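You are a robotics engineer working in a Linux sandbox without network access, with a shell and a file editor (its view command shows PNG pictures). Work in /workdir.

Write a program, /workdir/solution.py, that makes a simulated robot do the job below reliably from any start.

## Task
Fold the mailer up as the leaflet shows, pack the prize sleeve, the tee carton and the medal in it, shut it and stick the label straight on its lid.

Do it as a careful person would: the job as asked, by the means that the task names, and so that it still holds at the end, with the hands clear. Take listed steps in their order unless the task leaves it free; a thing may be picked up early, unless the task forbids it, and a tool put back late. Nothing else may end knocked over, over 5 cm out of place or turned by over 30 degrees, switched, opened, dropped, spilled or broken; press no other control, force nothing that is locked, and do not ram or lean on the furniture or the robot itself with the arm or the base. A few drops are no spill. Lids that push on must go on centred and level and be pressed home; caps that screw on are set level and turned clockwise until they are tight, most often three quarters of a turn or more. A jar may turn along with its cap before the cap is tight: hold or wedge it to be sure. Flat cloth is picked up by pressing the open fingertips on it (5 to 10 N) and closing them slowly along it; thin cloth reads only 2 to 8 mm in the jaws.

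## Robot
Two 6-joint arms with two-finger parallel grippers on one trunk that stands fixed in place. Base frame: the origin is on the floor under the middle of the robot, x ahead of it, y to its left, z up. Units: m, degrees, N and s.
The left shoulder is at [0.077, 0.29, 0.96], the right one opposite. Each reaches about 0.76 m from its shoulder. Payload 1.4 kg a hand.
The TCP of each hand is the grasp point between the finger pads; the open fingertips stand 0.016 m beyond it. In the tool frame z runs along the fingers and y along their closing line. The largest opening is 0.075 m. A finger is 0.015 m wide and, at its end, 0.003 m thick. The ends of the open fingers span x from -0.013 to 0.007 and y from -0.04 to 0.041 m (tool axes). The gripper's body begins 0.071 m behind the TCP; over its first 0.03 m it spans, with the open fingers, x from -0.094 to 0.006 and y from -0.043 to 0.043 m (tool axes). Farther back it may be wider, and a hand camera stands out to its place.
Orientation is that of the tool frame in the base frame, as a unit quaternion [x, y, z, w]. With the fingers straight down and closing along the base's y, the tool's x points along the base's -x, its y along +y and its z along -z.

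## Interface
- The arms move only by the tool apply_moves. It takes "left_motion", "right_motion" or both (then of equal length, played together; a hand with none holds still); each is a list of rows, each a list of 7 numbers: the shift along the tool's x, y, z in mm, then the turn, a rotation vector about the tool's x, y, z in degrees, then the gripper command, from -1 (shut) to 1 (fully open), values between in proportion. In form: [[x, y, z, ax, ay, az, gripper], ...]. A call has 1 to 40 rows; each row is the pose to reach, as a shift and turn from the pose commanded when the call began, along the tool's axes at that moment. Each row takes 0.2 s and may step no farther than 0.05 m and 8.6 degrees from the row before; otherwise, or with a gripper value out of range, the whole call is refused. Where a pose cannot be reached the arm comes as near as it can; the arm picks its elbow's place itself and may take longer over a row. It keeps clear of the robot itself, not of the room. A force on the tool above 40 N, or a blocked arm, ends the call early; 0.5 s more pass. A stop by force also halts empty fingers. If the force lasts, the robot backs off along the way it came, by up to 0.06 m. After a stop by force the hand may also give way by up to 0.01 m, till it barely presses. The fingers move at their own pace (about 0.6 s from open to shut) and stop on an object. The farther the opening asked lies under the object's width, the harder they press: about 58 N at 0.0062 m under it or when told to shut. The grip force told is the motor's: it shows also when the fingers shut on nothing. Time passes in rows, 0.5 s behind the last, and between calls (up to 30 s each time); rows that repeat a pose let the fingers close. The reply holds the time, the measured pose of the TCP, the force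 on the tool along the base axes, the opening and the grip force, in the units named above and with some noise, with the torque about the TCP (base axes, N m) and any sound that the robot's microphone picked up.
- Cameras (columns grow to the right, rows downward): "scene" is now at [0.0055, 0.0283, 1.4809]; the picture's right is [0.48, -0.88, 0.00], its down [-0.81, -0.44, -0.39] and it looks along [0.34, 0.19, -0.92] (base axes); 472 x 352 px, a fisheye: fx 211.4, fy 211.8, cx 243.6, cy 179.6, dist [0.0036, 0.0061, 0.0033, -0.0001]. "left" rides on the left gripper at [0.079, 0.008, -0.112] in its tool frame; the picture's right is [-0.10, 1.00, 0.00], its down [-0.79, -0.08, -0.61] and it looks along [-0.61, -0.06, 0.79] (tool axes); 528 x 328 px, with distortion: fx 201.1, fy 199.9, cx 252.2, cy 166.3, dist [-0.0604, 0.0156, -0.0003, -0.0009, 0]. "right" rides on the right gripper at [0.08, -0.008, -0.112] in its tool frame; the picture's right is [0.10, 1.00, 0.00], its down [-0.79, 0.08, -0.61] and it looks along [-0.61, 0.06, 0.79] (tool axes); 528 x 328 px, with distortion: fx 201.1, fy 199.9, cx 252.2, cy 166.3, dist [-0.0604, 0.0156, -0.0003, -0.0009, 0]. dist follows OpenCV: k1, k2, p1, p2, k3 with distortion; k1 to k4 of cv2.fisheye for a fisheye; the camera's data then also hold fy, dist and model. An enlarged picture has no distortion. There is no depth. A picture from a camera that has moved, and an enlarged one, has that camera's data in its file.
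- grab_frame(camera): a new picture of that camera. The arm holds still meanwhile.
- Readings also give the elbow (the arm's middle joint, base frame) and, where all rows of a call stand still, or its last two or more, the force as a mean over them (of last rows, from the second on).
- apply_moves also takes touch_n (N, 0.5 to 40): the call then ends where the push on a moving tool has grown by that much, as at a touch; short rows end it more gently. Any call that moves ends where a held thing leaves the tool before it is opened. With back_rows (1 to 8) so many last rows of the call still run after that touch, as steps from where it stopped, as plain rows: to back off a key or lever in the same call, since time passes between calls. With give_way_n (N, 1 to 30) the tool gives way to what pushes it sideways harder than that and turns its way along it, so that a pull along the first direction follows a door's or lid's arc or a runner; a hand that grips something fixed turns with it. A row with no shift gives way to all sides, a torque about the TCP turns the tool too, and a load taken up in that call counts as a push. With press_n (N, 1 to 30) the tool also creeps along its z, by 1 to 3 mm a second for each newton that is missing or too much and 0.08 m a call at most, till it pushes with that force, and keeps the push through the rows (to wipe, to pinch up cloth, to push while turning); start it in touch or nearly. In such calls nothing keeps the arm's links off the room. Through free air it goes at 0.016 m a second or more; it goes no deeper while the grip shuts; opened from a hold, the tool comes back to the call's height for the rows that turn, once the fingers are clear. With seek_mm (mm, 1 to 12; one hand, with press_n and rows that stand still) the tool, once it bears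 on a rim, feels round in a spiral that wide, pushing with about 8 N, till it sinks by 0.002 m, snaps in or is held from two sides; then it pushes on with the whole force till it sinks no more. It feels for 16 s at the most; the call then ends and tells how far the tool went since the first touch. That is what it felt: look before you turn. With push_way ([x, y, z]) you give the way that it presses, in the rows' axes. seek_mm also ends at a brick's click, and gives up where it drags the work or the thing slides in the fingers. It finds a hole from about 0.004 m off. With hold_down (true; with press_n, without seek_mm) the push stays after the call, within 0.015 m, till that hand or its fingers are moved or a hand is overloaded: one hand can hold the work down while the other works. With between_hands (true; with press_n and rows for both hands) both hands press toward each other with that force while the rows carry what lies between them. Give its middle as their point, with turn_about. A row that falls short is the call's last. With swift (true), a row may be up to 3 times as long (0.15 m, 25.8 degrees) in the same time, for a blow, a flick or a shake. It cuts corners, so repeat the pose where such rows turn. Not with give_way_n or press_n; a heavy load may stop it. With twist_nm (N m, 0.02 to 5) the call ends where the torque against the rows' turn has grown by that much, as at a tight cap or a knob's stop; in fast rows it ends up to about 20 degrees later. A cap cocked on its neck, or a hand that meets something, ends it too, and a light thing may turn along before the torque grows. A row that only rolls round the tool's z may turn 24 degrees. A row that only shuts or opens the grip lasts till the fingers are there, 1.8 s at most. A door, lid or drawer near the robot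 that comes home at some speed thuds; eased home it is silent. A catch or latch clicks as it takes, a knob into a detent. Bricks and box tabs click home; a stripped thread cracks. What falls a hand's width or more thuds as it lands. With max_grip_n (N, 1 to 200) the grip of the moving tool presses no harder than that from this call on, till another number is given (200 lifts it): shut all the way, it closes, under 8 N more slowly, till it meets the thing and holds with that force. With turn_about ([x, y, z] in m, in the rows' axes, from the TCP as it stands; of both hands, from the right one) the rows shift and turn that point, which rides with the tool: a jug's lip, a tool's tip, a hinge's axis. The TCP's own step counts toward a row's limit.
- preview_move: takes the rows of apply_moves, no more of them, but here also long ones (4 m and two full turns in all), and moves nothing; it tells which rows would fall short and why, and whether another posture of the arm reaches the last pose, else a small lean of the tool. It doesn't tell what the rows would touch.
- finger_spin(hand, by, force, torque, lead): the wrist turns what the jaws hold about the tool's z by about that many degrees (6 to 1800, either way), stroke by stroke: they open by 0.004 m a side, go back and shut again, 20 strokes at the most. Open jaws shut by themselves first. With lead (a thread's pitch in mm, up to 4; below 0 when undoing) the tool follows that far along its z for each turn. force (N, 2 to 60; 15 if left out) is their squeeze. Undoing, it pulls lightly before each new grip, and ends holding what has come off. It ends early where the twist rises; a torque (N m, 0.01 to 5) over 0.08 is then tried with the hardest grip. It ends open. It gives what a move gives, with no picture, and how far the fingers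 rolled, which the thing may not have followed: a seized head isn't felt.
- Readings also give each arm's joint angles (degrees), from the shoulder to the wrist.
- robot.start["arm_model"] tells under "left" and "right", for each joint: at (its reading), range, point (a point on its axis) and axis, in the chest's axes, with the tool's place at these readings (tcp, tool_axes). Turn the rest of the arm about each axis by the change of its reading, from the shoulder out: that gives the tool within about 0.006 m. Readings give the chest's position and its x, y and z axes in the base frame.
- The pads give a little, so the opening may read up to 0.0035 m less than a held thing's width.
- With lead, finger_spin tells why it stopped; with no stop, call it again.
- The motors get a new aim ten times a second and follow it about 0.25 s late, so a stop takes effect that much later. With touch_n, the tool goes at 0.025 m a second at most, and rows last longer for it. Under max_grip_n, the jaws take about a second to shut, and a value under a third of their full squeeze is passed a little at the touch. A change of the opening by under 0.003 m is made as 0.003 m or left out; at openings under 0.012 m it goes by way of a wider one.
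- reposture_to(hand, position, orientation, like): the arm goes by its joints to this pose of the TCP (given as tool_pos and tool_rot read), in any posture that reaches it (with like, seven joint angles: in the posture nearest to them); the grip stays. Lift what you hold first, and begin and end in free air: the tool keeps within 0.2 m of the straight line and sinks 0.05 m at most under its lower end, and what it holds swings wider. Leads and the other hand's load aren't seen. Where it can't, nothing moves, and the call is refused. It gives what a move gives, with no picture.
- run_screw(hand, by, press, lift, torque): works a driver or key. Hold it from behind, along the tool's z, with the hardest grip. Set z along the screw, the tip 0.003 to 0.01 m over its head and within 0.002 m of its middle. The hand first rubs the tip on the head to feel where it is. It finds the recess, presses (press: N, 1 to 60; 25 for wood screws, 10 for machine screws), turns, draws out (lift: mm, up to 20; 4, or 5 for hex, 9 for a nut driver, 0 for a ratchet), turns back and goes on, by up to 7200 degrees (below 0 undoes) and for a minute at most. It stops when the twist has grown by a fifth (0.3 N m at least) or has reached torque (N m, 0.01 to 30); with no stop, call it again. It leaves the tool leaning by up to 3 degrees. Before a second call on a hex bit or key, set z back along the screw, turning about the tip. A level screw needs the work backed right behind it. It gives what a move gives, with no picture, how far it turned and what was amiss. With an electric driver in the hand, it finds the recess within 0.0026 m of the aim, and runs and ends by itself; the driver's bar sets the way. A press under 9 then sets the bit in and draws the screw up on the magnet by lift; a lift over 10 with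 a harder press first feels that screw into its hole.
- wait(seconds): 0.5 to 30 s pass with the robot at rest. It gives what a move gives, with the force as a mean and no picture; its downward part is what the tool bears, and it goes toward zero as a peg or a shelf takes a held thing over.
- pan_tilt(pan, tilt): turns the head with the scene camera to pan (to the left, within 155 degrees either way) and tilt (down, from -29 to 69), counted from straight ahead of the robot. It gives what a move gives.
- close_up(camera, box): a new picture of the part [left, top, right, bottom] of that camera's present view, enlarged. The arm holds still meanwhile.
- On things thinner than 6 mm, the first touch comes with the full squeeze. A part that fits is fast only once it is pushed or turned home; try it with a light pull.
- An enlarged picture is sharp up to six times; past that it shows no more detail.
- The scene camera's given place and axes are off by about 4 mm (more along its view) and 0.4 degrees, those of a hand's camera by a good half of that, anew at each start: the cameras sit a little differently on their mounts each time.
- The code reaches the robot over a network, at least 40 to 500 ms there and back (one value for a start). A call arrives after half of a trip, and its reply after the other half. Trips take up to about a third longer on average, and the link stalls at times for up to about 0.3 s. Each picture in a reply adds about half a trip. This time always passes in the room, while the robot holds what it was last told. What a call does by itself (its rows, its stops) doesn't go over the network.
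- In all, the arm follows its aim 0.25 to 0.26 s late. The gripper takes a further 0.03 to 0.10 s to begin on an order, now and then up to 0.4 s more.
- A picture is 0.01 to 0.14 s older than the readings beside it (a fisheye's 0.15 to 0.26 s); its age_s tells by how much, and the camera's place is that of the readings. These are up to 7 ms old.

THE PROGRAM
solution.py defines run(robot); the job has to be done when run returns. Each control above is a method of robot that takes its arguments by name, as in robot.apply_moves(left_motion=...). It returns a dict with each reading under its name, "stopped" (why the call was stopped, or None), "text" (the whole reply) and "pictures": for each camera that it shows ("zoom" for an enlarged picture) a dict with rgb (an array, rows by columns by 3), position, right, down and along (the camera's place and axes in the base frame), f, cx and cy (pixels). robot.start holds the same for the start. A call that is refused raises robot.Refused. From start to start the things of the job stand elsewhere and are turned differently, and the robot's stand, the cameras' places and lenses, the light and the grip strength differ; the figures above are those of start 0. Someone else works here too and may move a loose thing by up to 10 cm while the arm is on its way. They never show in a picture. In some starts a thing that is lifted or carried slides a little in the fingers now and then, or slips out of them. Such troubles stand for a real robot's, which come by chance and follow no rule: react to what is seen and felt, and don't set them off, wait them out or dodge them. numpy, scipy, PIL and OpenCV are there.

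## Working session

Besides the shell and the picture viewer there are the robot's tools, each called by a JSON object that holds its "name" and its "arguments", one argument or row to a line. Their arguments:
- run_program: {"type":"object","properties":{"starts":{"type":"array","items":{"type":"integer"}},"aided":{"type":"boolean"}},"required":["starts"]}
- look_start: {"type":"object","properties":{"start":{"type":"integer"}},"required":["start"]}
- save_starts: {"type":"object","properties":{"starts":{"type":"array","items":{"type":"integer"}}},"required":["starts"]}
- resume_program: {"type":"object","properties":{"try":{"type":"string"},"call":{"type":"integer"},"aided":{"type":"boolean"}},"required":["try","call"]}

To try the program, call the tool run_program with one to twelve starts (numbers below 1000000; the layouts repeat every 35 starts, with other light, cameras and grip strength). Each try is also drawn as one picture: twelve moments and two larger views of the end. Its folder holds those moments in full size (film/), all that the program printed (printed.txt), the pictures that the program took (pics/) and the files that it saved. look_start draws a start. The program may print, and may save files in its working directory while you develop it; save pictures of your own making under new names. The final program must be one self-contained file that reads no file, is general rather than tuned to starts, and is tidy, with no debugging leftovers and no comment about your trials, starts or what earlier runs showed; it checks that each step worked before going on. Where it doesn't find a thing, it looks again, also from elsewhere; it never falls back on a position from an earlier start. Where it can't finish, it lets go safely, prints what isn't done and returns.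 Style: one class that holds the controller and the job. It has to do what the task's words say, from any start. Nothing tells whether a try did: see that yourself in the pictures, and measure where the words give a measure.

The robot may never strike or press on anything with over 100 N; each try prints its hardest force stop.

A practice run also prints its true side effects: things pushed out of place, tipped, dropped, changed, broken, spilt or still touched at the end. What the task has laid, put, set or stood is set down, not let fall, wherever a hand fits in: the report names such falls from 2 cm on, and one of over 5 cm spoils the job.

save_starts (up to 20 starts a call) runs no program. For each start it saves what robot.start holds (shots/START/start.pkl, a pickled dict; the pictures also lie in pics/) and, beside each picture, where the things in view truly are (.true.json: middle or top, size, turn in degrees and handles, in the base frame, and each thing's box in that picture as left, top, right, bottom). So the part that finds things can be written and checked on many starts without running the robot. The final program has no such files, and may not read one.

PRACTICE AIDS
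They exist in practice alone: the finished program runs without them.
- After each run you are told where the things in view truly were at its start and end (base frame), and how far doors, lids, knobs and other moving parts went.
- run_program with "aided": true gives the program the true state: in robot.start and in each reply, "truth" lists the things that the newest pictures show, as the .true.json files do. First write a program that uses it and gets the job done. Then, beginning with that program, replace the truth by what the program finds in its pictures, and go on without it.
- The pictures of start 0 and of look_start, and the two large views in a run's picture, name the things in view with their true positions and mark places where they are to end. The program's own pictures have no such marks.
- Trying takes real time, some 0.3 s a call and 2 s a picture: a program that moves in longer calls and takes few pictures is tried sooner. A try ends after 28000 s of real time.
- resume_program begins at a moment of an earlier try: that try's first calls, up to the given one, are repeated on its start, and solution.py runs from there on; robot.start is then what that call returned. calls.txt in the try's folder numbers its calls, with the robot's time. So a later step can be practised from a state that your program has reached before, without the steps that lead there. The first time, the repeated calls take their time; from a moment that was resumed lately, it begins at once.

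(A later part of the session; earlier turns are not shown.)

View /workdir/runs/148_start400/film.png

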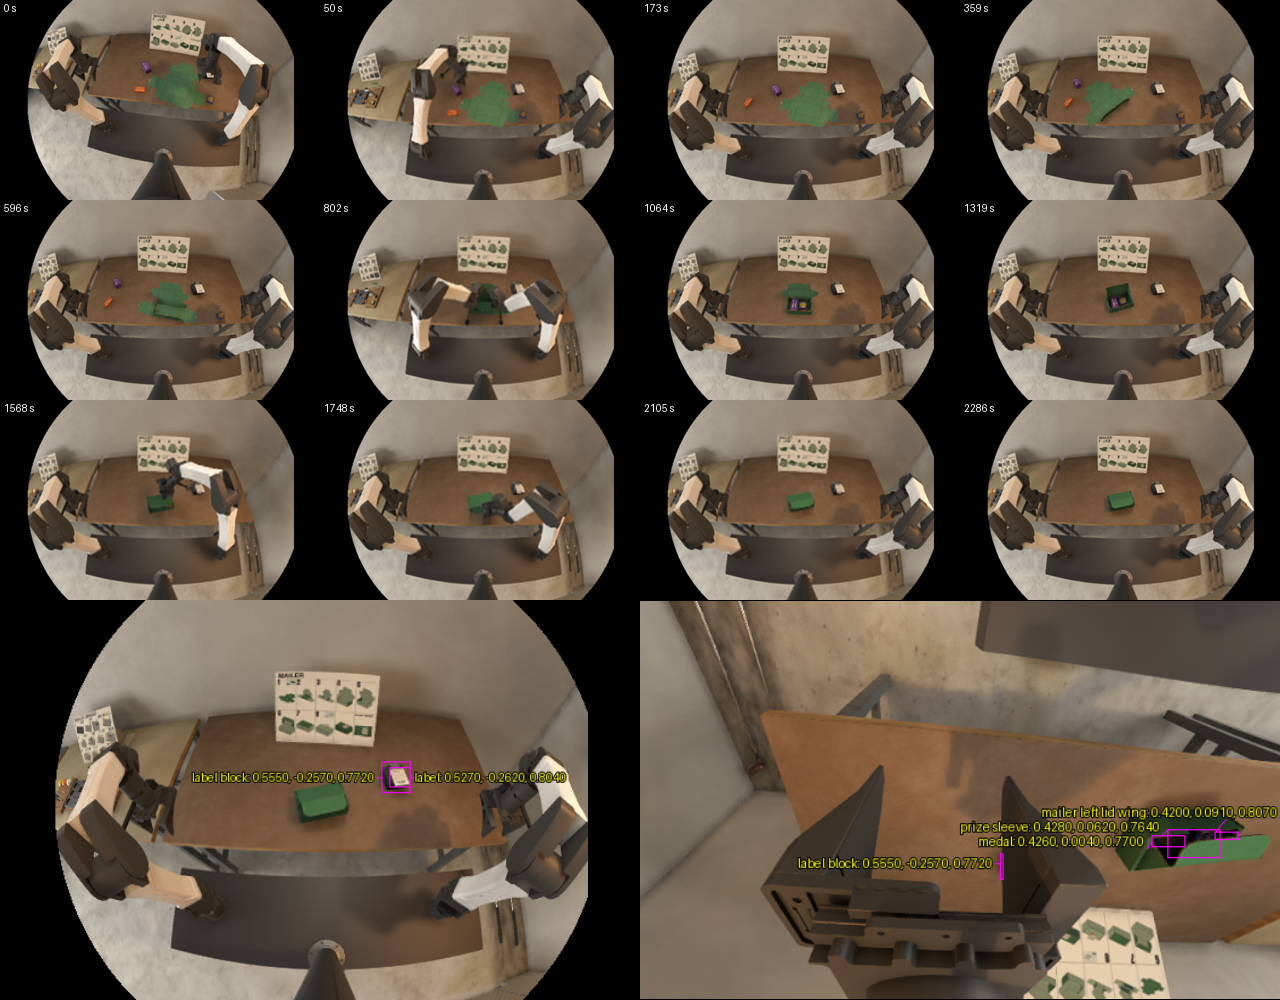

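View /workdir/runs/148_start404/film.png

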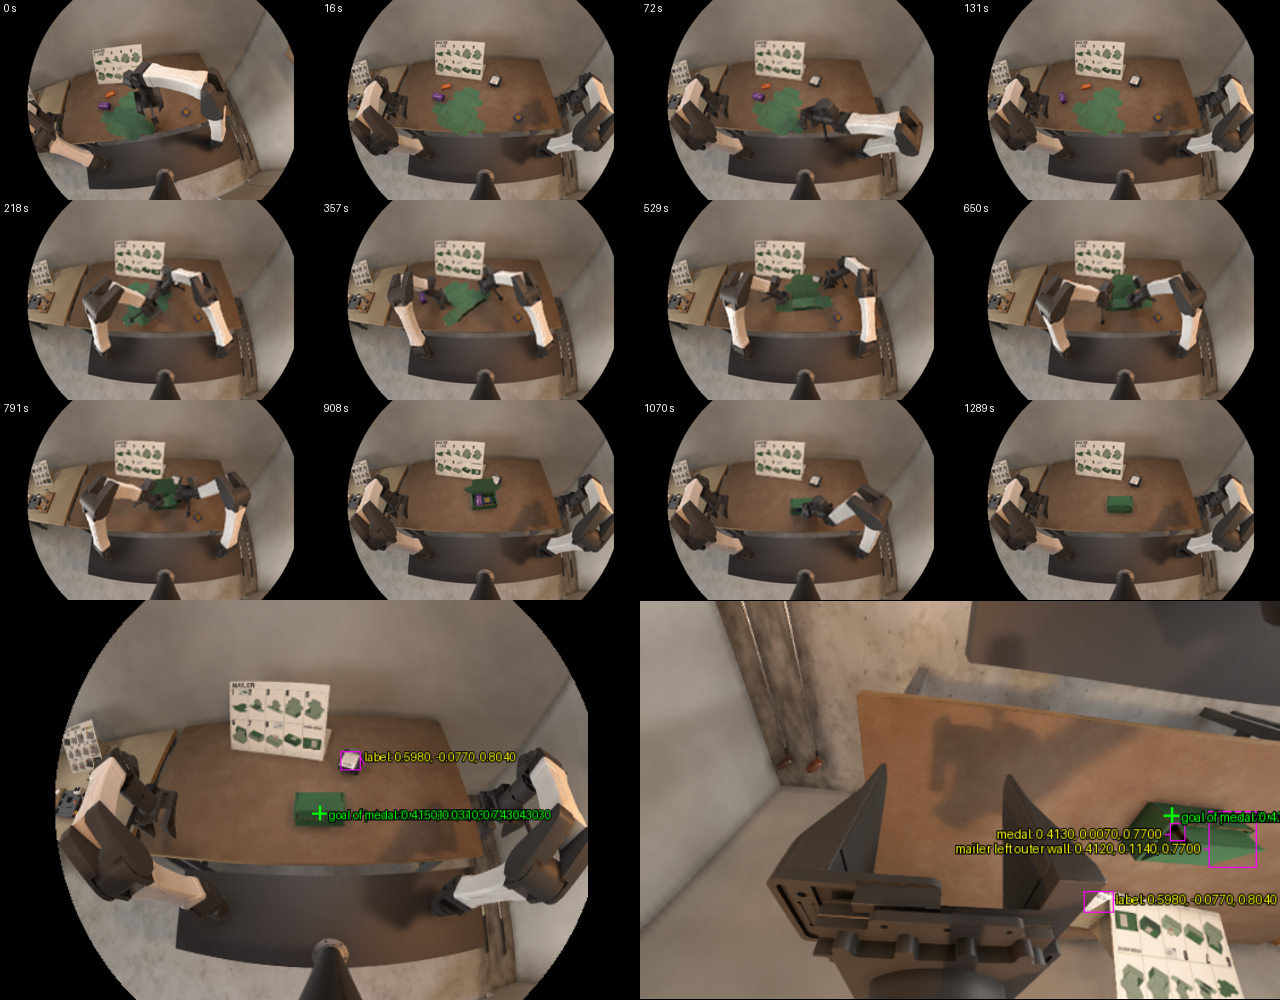

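```bash
cd /workdir && sed -n 1480,1846p solution.py
```

```text
        for side in HANDS:
            self.expect(side, 'front ear', (86, -12))  # the side panels bend the ears back on the way
        self.carry(hand, [astride(FRONT_RIM.grip, 86)], 'ear')
        self.release(hand, 30)

    def fold_handle(self, hand='left'):
        """Bend up one back ear, as a handle for the back wall."""
        self.hold_down(OTHER[hand], 'ear')
        start = np.ravel(self.lift(hand, EAR_RIM))[-1]
        self.bend(hand, EAR_RIM.grip, [start, 112], 3, 6)
        self.bend(hand, EAR_RIM.grip, [112, 65], 1)
        self.expect(hand, 'back ear', (0, 65))
        self.release(hand)
        self.release(OTHER[hand], 0, 0, 70)

    def fold_back(self, hand='left'):
        self.stage('ear' if self.folds['back'] < 40 else 'back')
        start = self.angles(hand, 'back ear')
        self.take(hand, astride(HANDLE, start), 30)
        if start[0] < 40:
            self.bend(hand, HANDLE, [start, (35, 65)], 4)
            self.expect(hand, 'back ear', (35, 65))
            self.carry(hand, bending(HANDLE, [(35, 65), BACK_WALL_KEYS[0]], 1), 'back')
        self.bend(hand, HANDLE, BACK_WALL_KEYS if start[0] < 40 else [start] + BACK_WALL_KEYS[2:], 6, 20)
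        self.bend(hand, HANDLE, [BACK_WALL_KEYS[-1], (83, 0)], 2)
        self.expect(hand, 'back ear', (77, 15))
        self.release(hand)

    def fold_ears(self, hand):
        self.hold_down(OTHER[hand], f'{hand} ears')
        for grip, most in ((BACK_EAR, 138), (FRONT_EAR, 145)):
            start = wall, ear = np.maximum(self.angles(hand, grip.panel), (75, 2))
            if ear < 70:
                self.take(hand, astride(grip, start))
                self.bend(hand, grip, [start, (wall, 60), (wall, most)], 1, 6)
                self.bend(hand, grip, [(wall, most), (wall, 88)], 0)
                self.folds[crease(grip.panel, hand)] = 82
                self.draw_off(hand, 20, 40, 70)
        self.park(hand)
        self.release(OTHER[hand], 0, 0, 70)

    def regrip(self, hand, pose):
        """Slide the jaws along the card in them until their tips truly reach as far as the pose."""
        aim = shifted(pose, width=13)
        for gain in (0, 1, 1, 0.7, 0.7):
            excess = (self.where(hand) - pose.at) @ pose.rot[:, 2]
            if abs(excess) < 1.4:
                break
            aim = shifted(aim, back=gain * excess)
            self.move(hand, aim, hold=2)
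        self.clamp(hand, shifted(aim, width=0))

    def crease_side(self, hand):
        """Break the creases of a side's outer wall and its narrow top, which is too stiff to follow otherwise."""
        self.bend(hand, SIDE_RIM.grip, [self.lift(hand, SIDE_RIM)] + SIDE_KEYS[:2], 1)
        for back in (0, 3, 6):  # jaws that reach over the crease keep it straight
            self.regrip(hand, shifted(astride(TOP_STRIP, SIDE_KEYS[1]), back=back))
            self.bend(hand, TOP_STRIP, SIDE_KEYS[1:4], 5)
            if self.lag(hand) < 25:
                break
            self.bend(hand, TOP_STRIP, SIDE_KEYS[3:0:-1], 0)
        self.wait(4)
        self.bend(hand, TOP_STRIP, SIDE_KEYS[3:], 0)
        self.expect(hand, 'inner', (29, 52, 11))
        self.release(hand, 30, 75, 10)

    def roll_side(self, hand):
        """Stand a side wall up and roll its inner panel over the ears into the box."""
        path = raising(self.folds[f'{hand} outer'])
        self.approach(hand, path[0])
        self.move(hand, *path[1:], step=20)
        for poses in (ROLL_SIDE[:10], ROLL_SIDE[10:]):
            self.move(hand, *poses, step=10, swing=3, hold=1)
            if self.lag(hand) > 15:
                raise RuntimeError('the inner wall did not roll into the box')
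        self.expect(hand, 'inner', (90, 85, 95))
        self.move(hand, *PULL_SIDE, max_grip_n=18)

    def latch_side(self, hand):
        """Work the inner panel down until its tab clicks into the floor's slot."""
        unheard = f'the {hand} inner wall was not heard to click'
        for lean in (12, 14, 16, 16):
            for newtons in (18, 24, 30):  # the tab scrapes over the floor and may hold the jaws up
                self.move(hand, DOUBLE_WALL, step=8, hold=5, max_grip_n=newtons)
                if self.width(hand) < 12:
                    break
            self.check_grip(hand, 10)
            self.move(hand, *along(latching, [[2], [lean]], 2), hold=3)
            self.move(hand, shifted(latching(lean), width=24), shifted(DOUBLE_WALL, width=16))
            if not self.unlatched:
                self.flaws.discard(unheard)
                break
        else:
            if unheard in self.flaws:  # the second time, go by the wall's looks
                self.unlatched.clear()
            self.flaws.add(unheard)
        self.move(hand, shifted(DOUBLE_WALL, width=50), shifted(DOUBLE_WALL, (0, -6, 72), width=50), max_grip_n=FIRM)
        self.park(hand)

    def fold_side(self, hand):
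        holder, station = OTHER[hand], f'{hand} side'
        self.clear_way(station)
        self.take(holder, HOLD_FRONT, 40)
        self.carry(holder, [HOLD_FRONT], station)
        self.move(holder, shifted(HOLD_FRONT, force=down(HOLDING)), hold=1)
        self.folds['front'] = 88
        self.watch()
        if sum(self.angles(hand, 'inner')[1:]) < 45:
            self.crease_side(hand)
        if self.folds['back'] < 86.5 and self.folds[f'{holder} outer'] < 45:  # the back ear lies flat only on an upright wall
            self.release(holder, 30)
            self.watch()
            start = self.angles(holder, 'back ear')
            self.take(holder, astride(HOLD_BACK, start), 30)
            self.bend(holder, HOLD_BACK, [start, (90, start[1])], HOLDING)
            self.folds['back'] = 90
        self.watch({f'{hand} outer': (5, 60)})
        self.unlatched.add(f'{hand} inner')  # until a click is heard; friction alone can keep the wall up for a while
        self.roll_side(hand)
        self.latch_side(hand)

    # ------------------------------------------------------------ packing and shutting

    def seated(self, name):
        """Whether a prize lies in its place; the tall sleeve must also leave room for the others and for the flap."""
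        self.watch()
        seat = np.r_[to_world(self.box, SEATS[name])[:2], self.box[2]]
        if missing(self.view('scene', [seat * (1, 1, 0)], 110), name, seat, SEATS[name][2]):
            return False
        place = self.measure(name, seat, base=CARD) if name == 'sleeve' else None
        if place is None:
            return name != 'sleeve'
        corners = to_local(self.box, outline_points(thing_solids(name, place)))
        return corners[:, 0].max() < 2 and corners[:, 1].min() > -45

    def pack(self, name):
        if not self.seated(name):
            self.stage('packing')
            _, hand, lean, frame = self.prize_grip(name, self.find(name), [30], {**self.things, 'open box': self.box})
            path = packing(name, hand)
            self.travel(hand, path[0], load=self.pick(name, hand, lean, frame))
            self.check_grip(hand, SIZES[name][0] - 1)
            if self.sight_in_jaws(hand, name) < self.sighted - 5:
                self.set_down(name, hand, [shifted(path[0], -low * Z) for low in (20, 33)], self.box, 20)
                raise RuntimeError(f'the {name} slid in the jaws')
            self.move(hand, *path[1:3], step=35, hold=1)
            with suppress(RuntimeError):
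                self.watch()
            self.set_down(name, hand, path[3:], self.box, 7)
            if not self.seated(name):
                if name == 'sleeve':  # its front end may be wedged high against the wall
                    self.bear_on(hand, Pose((0, -12, 46), facing(-90, 30), 0))
                raise RuntimeError(f'the {name} is not in its place')
        self.packed.append(name)

    def fold_wing(self, hand):
        self.hold_down(OTHER[hand], f'{hand} wing')
        self.watch()  # the holding hand may drag the light box a little
        if norm(self.where(OTHER[hand]) - HOLD_TRAY.at) > 25:
            raise RuntimeError('the mailer was moved')
        start = self.angles(hand, 'wing')
        self.take(hand, astride(WING, start), rise=20)
        self.bend(hand, WING, [start, (*start[:2], 146)], 1, 10)
        self.bend(hand, WING, [(*start[:2], 146), (*start[:2], 92)], 0)
        self.folds[f'{hand} wing'] = 86
        self.release(hand, 20, 32, 20)
        self.release(OTHER[hand], 0, 0, 70)

    def fold_flap(self, hand='right'):
        self.stage('lid')
        start = self.angles(hand, 'flap')
        self.take(hand, astride(FLAP_END, start), 44, 65, 0)
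        self.bend(hand, FLAP_END, [start, (88, -7, 100)], 3, 8)
        self.bend(hand, FLAP_END, [(88, -7, 100), (88, 0, 58)], 1)
        self.expect(hand, 'flap', (89, 0, 50))
        self.release(hand, 24, 75, 0)

    def reopen(self, hand='right'):
        """Push a lid whose flap has missed the box upright again."""
        path = along(under_flap, [(self.folds['lid'], 20), (-32, 0)], 5)
        self.bear_on(OTHER[hand], HOLD_WALL)
        self.approach(hand, shifted(path[0], (70, -20, 15)))
        self.move(hand, shifted(path[0], (40, -10, 0)), *path, step=15)
        self.wait(8)
        self.move(hand, under_flap(0, 10), shifted(under_flap(0, 10), (70, -20, 0)), step=12)
        self.expect(hand, 'flap', (90, 0, 45))
        self.park(hand)
        self.release(OTHER[hand], 0, 0, 70)
        self.watch_lid()
        self.fold_flap()
        self.watch_lid()

    def tuck_flap(self, hand):
        """Curl the flap in behind the front wall; gives the spot where the hind finger then holds the lid."""
        path = tucking(self.folds['lid'] + 1.6 * (self.folds['back'] - 90.5))
        self.approach(hand, shifted(path[0], (70, -10, 35)))
        self.move(hand, shifted(path[0], (30, 5, 28)), shifted(path[0], (0, 4, 10)), path[0], step=12, hold=1, max_grip_n=20)
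        self.expect(hand, 'flap', (90, 90, 90))
        self.move(hand, *path, hold=2)
        spot = self.where(hand, finger(-1, 32, 7)) - 2 * Z
        self.move(hand, *along(partial(on_lid, spot), [(42, 32, 5), (10, 40, 4), (0, 64, 4)], 6), hold=2)
        return spot

    def shut_lid(self, hand='right'):
        """Tuck the flap in and press the lid home."""
        if self.folds['lid'] < TUCKED and (self.folds['lid'] > 20 or self.folds['flap'] < CREASED):
            self.reopen()
        if self.folds['lid'] < TUCKED:
            spot = self.tuck_flap(hand)
        else:
            rot, shift = folded('lid', self.angles(hand, 'lid'))
            spot = rot @ (18, 180, -CARD / 2) + shift
            self.approach(hand, on_lid(spot + 50 * Z, 0, 64, 0))
        up = Z + 0.3 * Y
        for rise in (0, 4, 7, 10, 13):  # the flap springs forward off the prizes, and then the lid can sink
            self.move(hand, on_lid(spot + rise * up, 0, 64, 2), hold=3)
            self.move(hand, on_lid(spot - min(spot[2] - 57, 12) * up, 0, 64, 7 + rise / 3), step=4, hold=2)
            if self.lag(hand) < 4 or self.where(hand)[2] < 68:
                self.move(hand, on_lid((spot[0], spot[1] - 6, 57), -3, 64, 12), step=5, hold=3)
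                self.wait(5)
                break
        self.release(hand, 64, 20, 70)

    def close(self):
        try:
            self.shut_lid()
        finally:
            self.let_go()
            self.watch_lid()
        if self.folds['lid'] < 87:
            raise RuntimeError('the lid stands ajar')

    def label_seat(self):
        return np.r_[to_world(self.box, LABEL_SEAT)[:2], self.box[2]]

    def label_grip(self, hand, label):
        """The tilt and the slant at which the label is best taken from its block."""
        def merit(way):
            poses = [on_label(*way), on_label(*way, -40, 3), on_label(*way, -15, 60)]
            return min(self.ease(hand, poses, label, {'shut box': self.box})[0], 4) + (way[0] - abs(way[1])) / 10

        return max(product((60, 50, 42, 35), (0, 15, -15, -25)), key=merit)

    def peel_label(self, hand, label):
        """Lift the label off its block by its free end; gives the slant of the jaws on it."""
        tilt, slant = self.label_grip(hand, label)
        pose = partial(on_label, tilt, slant)
        self.travel(hand, shifted(pose(-66, 25), width=30), label)
        self.move(hand, shifted(pose(-52, 3), width=30), shifted(pose(-18, 3), width=30), place=label, step=12, hold=2)
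        with suppress(RuntimeError):  # the jaws' snap on the thin label can trip the force stop
            self.move(hand, *(shifted(pose(), width=width) for width in (24, 18, 12, 8, 4, 0)), place=label, hold=3)
        self.move(hand, pose(-21, 20), pose(-15, 40), pose(-15, 70), place=label, step=6, hold=1)
        return slant

    def lay_label(self, hand='right'):
        """Lay the label on the lid, where the other hand pins it."""
        self.watch()
        if self.measure('label', self.label_seat(), base=LABEL_SEAT[2]) is not None:
            return
        label = self.find_block()
        pose = partial(on_label, LABEL_TILT, self.peel_label(hand, label))
        self.travel(hand, pose(-5, 60), self.label_seat())
        held = self.measure('label', self.label_seat(), swing=24, base=pose(-5, 60).at[2], slope=93 - LABEL_TILT)
        if held is None and self.measure('label', label) is not None:
            raise RuntimeError('the label stayed on its block')
        askew = 0 if held is None else held[2] - self.box[2]
        with suppress(RuntimeError):
            self.watch()
        seat = self.label_seat() - (askew - np.clip(askew, -1, 1)) * Z
        self.move(hand, pose(-16, 50), pose(-16, 27), pose(-21, 13), pose(-23, 2), place=seat, step=5, hold=2)
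        self.travel(OTHER[hand], shifted(HOLD_LABEL, (45, 0, 45)))
        self.move(OTHER[hand], shifted(HOLD_LABEL, 12 * Z), shifted(HOLD_LABEL), HOLD_LABEL, step=10, hold=2)
        opened = [shifted(pose(y, z), width=16, tip=finger(1, 16)) for y, z in ((-23, 2), (-23, 2), (-23, 2), (-50, 5), (-85, 20))]
        self.move(hand, *opened, place=seat, step=6)
        self.park(hand)
        self.release(OTHER[hand], 0, 0, 70)

    def press_label(self, hand='right'):
        """Dab the label down all over; wiping would drag the box along."""
        self.watch()
        label = self.measure('label', self.label_seat(), base=LABEL_SEAT[2])
        if label is None:
            raise RuntimeError('the label is not on the lid')
        spots = [Pose((x, y, LABEL_SEAT[2] - 1), facing(-90, 4), 0) for y in range(28, -29, -14) for x in (-20, 0, 20)]
        self.travel(hand, shifted(spots[0], 40 * Z), label)
        self.check_place()
        dabs = [shifted(spot, up * Z, force=down(push)) for spot in spots for up, push in ((7, 0), (3, 0), (0, 5), (0, 5), (0, 5), (7, 0))]
        self.move(hand, *dabs, place=label, step=25)
        self.release(hand, 0, 0, 70)
        if abs(wrap(label[2] - self.box[2], 180)) > 6:
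            self.flaws.add('the label sits askew')

    # ------------------------------------------------------------ the job

    def survey(self):
        self.call('pan_tilt', pan=0, tilt=60)
        self.park(*sorted(HANDS, key=lambda hand: SIDE[hand] * self.read(hand)[0][1]))
        self.leaflet = None
        self.find_table()
        self.watch()
        view = self.view('scene', outline_points(mailer_solids(self.box, {})), 35)
        self.scene_error += self.camera_error(view, view.eye, [4, 4, 6, 0.4, 0.4, 0.4])[0]
        for name in PRIZES:
            self.find(name)
        self.find_block()

    def fold(self, action, goals, doubts):
        """Do a folding action unless the goals' folds have their least angles, and look at what came of it."""
        def short():
            return [name for name, least in goals.items() if self.folds[name] < least or name in self.unlatched]

        if short():
            try:
                action()
            finally:
                self.let_go()
                self.watch(doubts)
        if short():
            raise RuntimeError(f'the {" and ".join(short())} fold did not stay')

    def steps(self):
        def fold(action, least, *names, doubts=None):
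            return partial(self.fold, action, dict.fromkeys(names, least), {**dict.fromkeys(names, (-15, 105)), **(doubts or {})})

        steps = {'finding the things': self.survey}
        steps.update({f'calibrating the {hand} arm': partial(self.calibrate, hand) for hand in HANDS})
        steps['planning the work'] = self.plan
        steps['folding the front wall'] = fold(self.fold_front, 72, 'front')
        steps['bending a back ear'] = fold(self.fold_handle, 45, 'left back ear')
        steps['folding the back wall'] = fold(self.fold_back, 68, 'back', doubts={'left back ear': (-20, 80)})
        for hand in HANDS:
            steps[f'folding the {hand} ears'] = fold(partial(self.fold_ears, hand), 66, f'{hand} back ear', f'{hand} front ear',
                                                     doubts={f'{hand} wing': (-10, 70)})
        for hand in HANDS:
            steps[f'folding the {hand} side wall'] = fold(partial(self.fold_side, hand), 72, f'{hand} outer', f'{hand} inner',
                                                          doubts={f'{hand} top': (0, 95)})
        steps.update({f'packing the {name}': partial(self.pack, name) for name in PRIZES})
        steps.update({f'folding the {hand} wing': fold(partial(self.fold_wing, hand), 72, f'{hand} wing') for hand in HANDS})
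        steps['folding the flap'] = fold(self.fold_flap, CREASED, 'flap')
        steps['shutting the lid'] = self.close
        steps['laying the label on'] = self.lay_label
        steps['pressing the label down'] = self.press_label
        return steps

    def attempt(self, step):
        """Do a step, again if it goes wrong; gives what went wrong at last, or None."""
        for _ in range(7):
            try:
                self.let_go()
                return step()
            except (RuntimeError, self.robot.Refused) as error:
                trouble = error
        self.let_go()
        return trouble

    def run(self):
        steps = self.steps()
        for index, name in enumerate(steps):
            trouble = self.attempt(steps[name])
            if trouble:
                print(f'Gave up {name}: {trouble}. Not done: {", ".join(list(steps)[index:])}.')
                return
        print(', but '.join(['The mailer is folded, packed, shut and labelled', *self.flaws]) + '.')


def run(robot):
    MailerJob(robot).run()
```

```bash
cd /workdir && sed -n 170,300p src/a_base.py && cat src/c_poses.py
```

```text
    centres = np.vstack([(pivots[1:4] + pivots[2:5]) / 2, pivots[4] + np.outer([10, 70], tool[:, 2])])
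    joints = [twist(axis, pivot) for axis, pivot in zip(axes, pivots)]
    sag = [joints[i] * (LINK_WEIGHTS[i - 1:] @ np.cross(Z, centres[i - 1:] - pivots[i]) @ axes[i]) / 1000
           for i in range(1, 5)]
    base = [*np.eye(6)[:3], twist(X, pivots[1]), twist(Y, pivots[1])]
    camera = [np.r_[axis, 0, 0, 0] for axis in tool.T] + [twist(axis, tcp + tool @ CAMERA_MOUNT) for axis in tool.T]
    return np.array(joints + sag + base + camera).T


def hand_spheres(width):
    """Centres (tool axes) and radii of balls that make up a hand."""
    fingers = [(x, s * (width / 2 + r / 2), 16 - back, r) for s in (-1, 1)
               for back, r in ((5, 7), (20, 9), (40, 13), (64, 18)) for x in (7 - r / 2, r / 2 - 13 - 0.7 * back)]
    body = [(x, y, -90, 26) for x in (-74, -44, -14) for y in (-22, 22)] + [(-44, 0, z, 40) for z in (-130, -166, -200)]
    balls = np.array(fingers + body + [(18, 0, -126, 15), (44, 0, -126, 15), (84, 0, -118, 30)])
    return balls[:, :3], balls[:, 3]


# ---------------------------------------------------------------- the things

CARD = 2.7
EAR = [(80, 52), (88, 54.5), (124, 55.5), (124, 88), (99.5, 102.5), (80, 104)]
FLAP = [(66.5, 200.6), (66.5, 228), (64.5, 238), (59.5, 245), (52, 250), (43, 251.5)]
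FRONT = [(0, -96), (7, -98.5), (10.5, -106), (80, -106), (80, -104), (80, -52), (80, -49)]
BACK = [(80, 49), (80, 52), (80, 104), (80, 106.3), (72, 106.3)]
LID = [(72, 106.3), (72, 108), (72, 194), (72, 200.6), (66.5, 200.6)]


def both_halves(half):
    return half + [(-x, y) for x, y in half[::-1] if x]


# name: parent, a point on the crease, outline in the flat blank; those from 'outer' on are there twice
PANELS = {
    'floor': (None, None, both_halves([(83.3, -49), (83.3, 49)])),
    'front': ('floor', -49 * Y, both_halves(FRONT)),
    'back': ('floor', 49 * Y, both_halves(BACK)),
    'lid': ('back', 106.3 * Y, both_halves(LID)),
    'flap': ('lid', 200.6 * Y, both_halves(FLAP)),
    'outer': ('floor', 83.3 * X, [(83.3, -50.3), (140.3, -50.3), (140.3, 50.3), (83.3, 50.3)]),
    'top': ('outer', 140.3 * X, [(140.3, -46.3), (147.2, -46.3), (147.2, 46.3), (140.3, 46.3)]),
    'inner': ('top', 147.2 * X, [(147.2, -46.3), (201, -43.3), (201, 43.3), (147.2, 46.3)]),
    'front ear': ('front', 80 * X, [(x, -y) for x, y in EAR[::-1]]),
    'back ear': ('back', 80 * X, EAR),
    'wing': ('lid', 72 * X, [(72, 108), (90, 115), (103, 126), (119, 148), (119, 177), (72, 194)]),
}
MIDDLE_PANELS = list(PANELS)[:5]
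SIZES = {'sleeve': (43, 88, 43), 'tee carton': (40, 76, 18), 'medal': (50, 50, 18), 'block': (84, 104, 64),
         'open box': (245, 125, 205), 'shut box': (170, 102, 60)}
PRIZES = ('sleeve', 'tee carton', 'medal')
LABEL = np.array([(28, -36, 0), (28, 36, 0), (-28, 36, 0), (-28, -36, 0)])
LABEL_GRIP = -23 * Y
BLOCK_BEHIND_LABEL = 15 * Y  # the block's size includes the label's free end


def crease(panel, hand):
    """Name of a panel's fold angle on that hand's side."""
    return panel if panel in MIDDLE_PANELS else f'{hand} {panel}'


def panel_frame(panel, folds):
    """Rotation and shift that take a panel from the flat blank to where these fold angles put it."""
    parent, hinge, _ = PANELS[panel]
    if parent is None:
        return np.eye(3), CARD / 2 * Z
    rot, shift = panel_frame(parent, folds)
    own = turn(np.array([hinge[1], -hinge[0], 0]) / norm(hinge), folds.get(panel, 0))
    return rot @ own, shift + rot @ (hinge - own @ hinge)


def chain(panel):
    """The panels that lead from the floor to this one."""
    return chain(PANELS[panel][0]) + [panel] if PANELS[panel][0] else []


def folded(panel, angles):
    """A panel's frame for the last fold angles of its chain; those before them lie flat."""
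    return panel_frame(panel, dict(zip(chain(panel)[::-1], np.atleast_1d(angles)[::-1])))


def panel_faces(panel):
    """The two printed faces of a flat panel and the faces of its cut edges, all wound anticlockwise."""
    outline = np.insert(np.array(PANELS[panel][2], float), 2, 0, axis=1)
    hinges = [hinge for name, (parent, hinge, _) in PANELS.items() if parent and panel in (name, parent)]
    up = CARD / 2 * Z
    faces = [(outline + up, 1), (outline[::-1] - up, 1)]
    for a, b in zip(outline, np.roll(outline, -1, 0)):
        if not any(np.allclose(abs(np.array([a, b]) @ hinge), hinge @ hinge) for hinge in hinges):
            faces.append((np.array([a - up, b - up, b + up, a + up]), 0))
    return faces


FACES = {panel: panel_faces(panel) for panel in PANELS}


def mailer_solids(place, folds, panels=PANELS):
    """Each panel's faces (corners, whether printed) in the world."""
    solids = []
    for hand in HANDS:
        own = {panel: folds.get(crease(panel, hand), 0) for panel in PANELS}
        axes = turn(Z, place[2]) * (SIDE[hand], 1, 1)
        for panel in panels:
            if hand == 'right' or panel not in MIDDLE_PANELS:
                rot, shift = panel_frame(panel, own)
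                rot, shift = (axes @ rot).T, axes @ shift + (place[0], place[1], 0)
                solids.append([(face[::SIDE[hand]] @ rot + shift, printed) for face, printed in FACES[panel]])
    return solids


def thing_solids(name, place, base=0, slope=0):
    """A prize's faces, or the label's, which may slope down from where it is held."""
    if name == 'label':
        corners = (LABEL - LABEL_GRIP) @ turn(X, slope) + LABEL_GRIP + (base or SIZES['block'][2]) * Z
        return [[(to_world(place, corners), 1)]]
    width, length, height = SIZES[name]
    low = to_world(place, [(x * width / 2, y * length / 2, base) for x, y in both_halves([(1, -1), (1, 1)])])
    high = low + height * Z
    return [[(high, 1)] + [(np.array([low[i - 1], low[i], high[i], high[i - 1]]), 1) for i in range(4)]]


def outline_points(solids, pitch=12):
    """Points along the rim of each solid's first face, and along a rim half that size."""
    rims = [np.array(through([*solid[0][0], solid[0][0][0]], pitch)) for solid in solids]
    return np.vstack(rims + [(rim[::2] + rim.mean(0)) / 2 for rim in rims])


def cuboid_distance(place, size, points):
    beyond = abs(to_local(place, points)) - (size[0] / 2, size[1] / 2, size[2])
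    return norm(np.maximum(beyond, 0)) + np.minimum(beyond.max(-1), 0)


# ---------------------------------------------------------------- hand poses

TIP = (0, 0, 16)
GENTLE, FIRM = 10, 200  # N that the jaws may press with
HOLDING = 12  # N with which a hand holds the mailer down
# The tool's point `tip` lies `at` a spot and pushes there with `force`.
Pose = namedtuple('Pose', 'at rot width tip force', defaults=(TIP, (0, 0, 0)))
# Fingers astride a panel: where they end and which way they point in the flat blank, and the face of the tool's y.
Grip = namedtuple('Grip', 'panel point heading side')
# A panel's rim is pinched up off the table at one grip, with these forces, and then taken by another at these angles.
Rim = namedtuple('Rim', 'pinch press squeeze grip angles')
# A part of the work: the mailer's folds, each working hand's key poses, and the ways the other hand may hold it.
Station = namedtuple('Station', 'folds work holds', defaults=([],))


def down(newtons):
    return -newtons * Z


def finger(side, width, x=0):
    """The end of one finger, in tool axes."""
    return x, side * width / 2, 16


def facing(camera, ahead=0, across=0):
    """Fingers down with the camera toward an azimuth, then their tips swung across the box and ahead."""
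    return turn(X, ahead) @ turn(Y, across) @ turn(Z, camera) @ turn(X, 180)


def shifted(pose, by=(0, 0, 0), back=0, **changes):
    """The pose moved by an offset and drawn back along its fingers, without its push."""
    return pose._replace(**{'at': np.add(pose.at, by) - back * pose.rot[:, 2], 'force': down(0), **changes})


def placed(hand, pose, place):
    """TCP, tool axes, opening, pushing point (tool axes) and force in the world; place may be a stack."""
    place, flip = np.asarray(place, float), np.array([1, SIDE[hand], 1])
    axes = turn(Z, place[..., 2]) * (SIDE[hand], 1, 1)
    tool, tip = axes @ pose.rot * flip, pose.tip * flip
    return place * (1, 1, 0) + axes @ pose.at - tool @ tip, tool, pose.width, tip, axes @ pose.force


def along(pose_at, keys, step):
    """Poses of a family whose parameters go through the keys."""
    return [pose_at(*values) for values in [keys[0], *through(keys, step)]]


def astride(grip, angles, push=0):
    rot, shift = folded(grip.panel, angles)
    ahead, across = turn(Z, grip.heading) @ X, grip.side * Z
    return Pose(rot @ (*grip.point, 0) + shift, rot @ np.transpose([np.cross(across, ahead), across, ahead]), 0, TIP, down(push))


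def bending(grip, keys, push=0):
    """Poses that hold a panel while its fold angles go through the keys."""
    return [astride(grip, angles, push) for angles in through(keys, 6.5)]


def outward(rim):
    hinge = PANELS[rim.grip.panel][1]
    return hinge / norm(hinge)


def depth(rim):
    return np.subtract(rim.pinch.point, rim.grip.point) @ outward(rim)[:2]


def pinching(rim, tilt=0, width=75, push=0):
    """The inner finger on the panel and the outer one beyond its rim, the hand tilted about the inner one."""
    at = (*rim.pinch.point, 0) - 75 * outward(rim)
    return Pose(at, astride(rim.pinch, 88 + tilt).rot, width, finger(rim.pinch.side, width), down(push))


def scooping(rim, low=3):
    """Poses that set one finger on the table before a lifted rim, slip it under at that height, and lift the panel."""
    edge, held = (*rim.grip.point, 0) + depth(rim) * outward(rim), shifted(astride(rim.grip, rim.angles), width=40)
    keys = [(15, 45, 38, 0), (6, 12, 35, 0), (4, 3, 35, 1.5), (3, low + 1.5, 35, 0), (-9, low + 2, 35, 0), (-25, low + 7, 35, 0)]
    return [Pose(edge + out * outward(rim) + up * Z, astride(rim.grip, angle).rot, 40, finger(-rim.grip.side, 40), down(push))
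            for out, up, angle, push in keys] + [shifted(held, back=depth(rim) - 25), held]


def lifting(rim):
    return [pinching(rim), pinching(rim, 0, push=rim.press), pinching(rim, 30, push=rim.press), *scooping(rim)[::2], scooping(rim)[-1]]


def straddling(lean):
    """One finger inside a side wall and one outside."""
    return turn(Y, lean) @ facing(-90, 28)


def behind_side(angle):
    """The upper finger behind the outer wall, just under its top."""
    rot, shift = folded('outer', angle)
    width, push = 0.43 * max(angle - 20, 0), angle / 50 - 0.6
    return Pose(rot @ (132, -4, -5) + shift, straddling(54), width, finger(1, width), rot @ Z * push)


def raising(angle=45):
    """Poses that stand a side wall up from this angle."""
    path = along(behind_side, [[np.clip(angle - 12, 17, 38)], [90]], 6)
    return [shifted(path[0], (55, 0, 60)), shifted(path[0], (35, 0, 10)), *path, shifted(path[-1], 17 * Z)]


def over_side(x, z, lean, inward, push):
    """The outer finger keeps the wall upright while the inner one rolls the panel down into the box."""
    width = (86 - x) / cos(lean)
    return Pose((x, -4, z), straddling(lean), width, finger(1, width), (-inward, 0, -push))


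def latching(lean):
    """The jaws on a double wall, leaning so that they shear its inner panel down."""
    inner = finger(1, (9 + 38 * sin(lean)) / cos(lean))
    return Pose((75.5, -2, 14), straddling(-lean), 0, inner, (1, 0, -min(0.75 * lean, 8)))


def on_flap(lid, flap, reach, ahead, width, flap_moment, lid_moment, push):
    """One finger on the flap's outer face, bending both creases by moments in N cm; the other behind the lid."""
    rot, shift = folded('flap', (90.8, lid, flap))
    lever = rot @ (0, reach, -1.4)
    at = rot @ PANELS['flap'][1] + shift + lever + 18 * X
    levers = np.cross(X, [lever, at - (0, 49, 58.7)])[:, 1:] / 10
    force = np.r_[0, np.linalg.solve(levers, (flap_moment, lid_moment))] + down(push)
    return Pose(at, facing(0, ahead, 40), width, finger(1, width, 7), force)


def tucking(lid):
    """Poses that curl the flap under a lid that leans by this angle, and lower it behind the front wall."""
    keys = np.array([(0, 38, 31, 15, 58, 0, 0, 0), (12, 88, 32, 0, 50, 11, 15, 0), (14, 102, 34, 0, 39, 12, 15, 0),
                     (18, 120, 36, 0, 32, 11, 19, 0), (22, 130, 35, 2, 27, 9, 22, 0), (33, 136, 35, 13, 25, 6, 25, 0),
                     (52, 135, 35, 29, 26, 0, 0, 4.5), (72, 128, 36, 42, 32, 0, 0, 5.5)])
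    keys[:, 0] += np.interp(keys[:, 0], (20, 52), (lid, 0))
    keys[:, 3] = np.maximum(keys[:, 3], keys[:, 0] + keys[:, 1] / 2 - 94)
    return along(on_flap, keys, 2)


def under_flap(lid, gap):
    """The shut fingers reach from the side under the flap of a lid that stands open."""
    rot, shift = folded('flap', (90, lid, 45))
    return Pose(rot @ (40, 230, 5 + gap) + shift, facing(-45, 30, 55), 0)


def on_lid(at, ahead, width, push):
    """The hind finger on top of the lid, pushing a little toward the front so that it does not slide down the slope."""
    return Pose(at, facing(0, ahead, 40), width, finger(-1, width, 7), (0, -push / 10, -push))


def on_prize(name, lean=30):
    """The jaws on a prize, in its frame; in front of the middle, so that the hand stays off the open lid."""
    return Pose({'sleeve': (0, -7, 27), 'tee carton': (0, -6, 5), 'medal': (0, 0, 5)}[name], facing(-90, lean), 0)


def packing(name, hand):
    """Poses that take a prize from beside the box, in front of the wing, to its seat."""
    pose, (x, y, z) = on_prize(name), SEATS[name] * np.array([SIDE[hand], 1, 1])
    keys = [(x, -25, 76), (x, y, 72), (x, y, z + 8), (x, y, z - 1)]
    if name == 'sleeve':  # it must end against the back wall, which it meets in the middle so as not to turn the box
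        keys = [(0, -25, 76), (0, y + 3, 72), (0, y + 4, z + 14), (0, y + 8, z + 10), (x, y + 9, z + 10), (x, y + 11, z - 1)]
    return [shifted(pose, by) for by in [(215, -25, 35), (150, -25, 76), *keys]]


def on_label(tilt, across, y=-23, z=0):
    """The jaws on the label's free end, in the label's frame."""
    return Pose((0, y, SIZES['block'][2] + 1 + z), facing(0, tilt, across), 0)


ROBOT = (0, 0, -90)
WORKPLACE = (410, 60, -70)  # about here both arms reach the mailer best
PARKED = Pose((450, 225, 220), facing(-90), 75)
SEATS = {'sleeve': (-31, 4, CARD), 'tee carton': (26, 5, CARD), 'medal': (24, 3, CARD + 18)}
LABEL_SEAT, LABEL_TILT = np.array([18, 2, 60]), 60
CREASED = 24  # from this angle of the flap on, a finger can curl it
TUCKED = 64  # from this angle of the lid on, the flap is behind the front wall

FRONT_RIM = Rim(Grip('front', (35, -111), 105, -1), 20, 15, Grip('front', (-32, -81), 112, -1), 35)
EAR_RIM = Rim(Grip('back ear', (129, 72), 170, 1), 15, 9, Grip('back ear', (104, 74), 188, 1), 40)
SIDE_RIM = Rim(Grip('inner', (206, -22), 160, 1), 18, 13, Grip('top', (139, -25), 153, 1), (31, 4))
TOP_STRIP = Grip('top', (142.5, -25), 153, 1)
HANDLE = Grip('back ear', (110, 78.5), 218, 1)
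BACK_EAR = Grip('back ear', (112.5, 83), 211.5, 1)
FRONT_EAR = Grip('front ear', (109, -82), 83, 1)
WING = Grip('wing', (105, 159), 230, 1)
FLAP_END = Grip('flap', (25, 228.6), 225, 1)

BACK_WALL_KEYS = [(50, 65), (85, 25), (105, 0), (146, 0)]
SIDE_KEYS = [(92, 8), (45, 10), (16, 60), (4, 104), (34, 58)]
HOLD_FRONT = astride(Grip('front', (41, -85), 126, -1), 88)
HOLD_BACK = Grip('back ear', (108, 81), 226, 1)
HOLD_SIDE = Pose((80, -27, 42), facing(-90, 30), 0)
HOLD_FLAT = [[Pose((x, 0, 0), facing(*way), 0)] for x in (135, 165, 120)
             for way in [(0, 0, 30), (-45, 20, 25), (-90, 30, 15), (-90, 10, 10), (-60, 40, 15), (-75, 45, 5)]]
HOLD_TRAY = Pose((64, -25, 63), facing(-90, 0, 68), 0)
HOLD_WALL = Pose((79, -15, 60), facing(-90, 0, 50), 0)
BESIDE_LID = Pose((230, -5, 95), facing(0, 0, 60), 75)
HOLD_LABEL = Pose((-10, 22, 57), facing(0, 0, 40), 0, (7, 0, 16), down(7))

ROLL_SIDE = along(over_side, [(62, 80, 52, 1.5, 0), (58, 70, 48, 2, 2), (57, 56, 38, 2, 5), (58, 44, 22, 1.5, 5),
                              (57, 30, 8, 1, 3.5), (54, 13, 0, 0.5, 2)], 3.5)
PULL_SIDE = [Pose((86, -2, 14), straddling(-1), width, finger(-1, width)) for width in (28, 22, 16, 10)]
DOUBLE_WALL = Pose((80, -2, 14), straddling(-1), 0)


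def stations():
    def held(grip, *keys):
        return [astride(grip, angles) for angles in [keys[0], *through(keys, 42)]]

    walls = {'front': 88, 'back': 85}
    tray = dict(walls, **{f'{hand} {panel}': 90 for hand in HANDS for panel in chain('inner')})
    handle = lifting(EAR_RIM) + held(EAR_RIM.grip, 40, 110) + held(HANDLE, (0, 65), (35, 65))
    ears = held(BACK_EAR, (76, 2), (76, 138)) + held(FRONT_EAR, (86, 2), (86, 145))
    ears.append(shifted(ears[0], back=32))
    side = lifting(SIDE_RIM) + [shifted(pinching(SIDE_RIM), (0, -38, 6))]  # the last as its push bends the command
    side += held(SIDE_RIM.grip, *SIDE_KEYS) + raising()[1::5] + [latching(8)]
    flap = held(FLAP_END, (88, 0, 0), (88, -7, 85)) + [shifted(astride(FLAP_END, (88, 0, 55)), back=75)]
    wing = held(WING, (88, 0, 0), (88, 0, 146)) + [shifted(astride(WING, (88, 0, angle)), 20 * Z, 32) for angle in (0, 90)]
    label = [shifted(on_label(LABEL_TILT, slant), LABEL_SEAT * (1, 1, 0)) for slant in (-20, 15)]
    return {
        'front': Station({}, {'left': lifting(FRONT_RIM) + held(FRONT_RIM.grip, 35, 150)}, HOLD_FLAT),
        'ear': Station({'front': 88}, {'left': handle}, HOLD_FLAT),
        'back': Station({'front': 88, 'back': 40}, {'left': held(HANDLE, *BACK_WALL_KEYS, (83, 0))}),
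        **{f'{hand} ears': Station(walls, {hand: ears}, HOLD_FLAT) for hand in HANDS},
        **{f'{hand} side': Station(walls, {hand: side}, [[HOLD_FRONT, astride(HOLD_BACK, (85, 82))]]) for hand in HANDS},
        'packing': Station(tray, {hand: packing('sleeve', hand) + [HOLD_SIDE] for hand in HANDS}),
        **{f'{hand} wing': Station(tray, {hand: wing}, [[HOLD_TRAY]]) for hand in HANDS},
        'lid': Station(tray, {'left': [HOLD_LABEL], 'right': flap + tucking(0)[::-16] + label}),
    }


STATIONS = stations()
```

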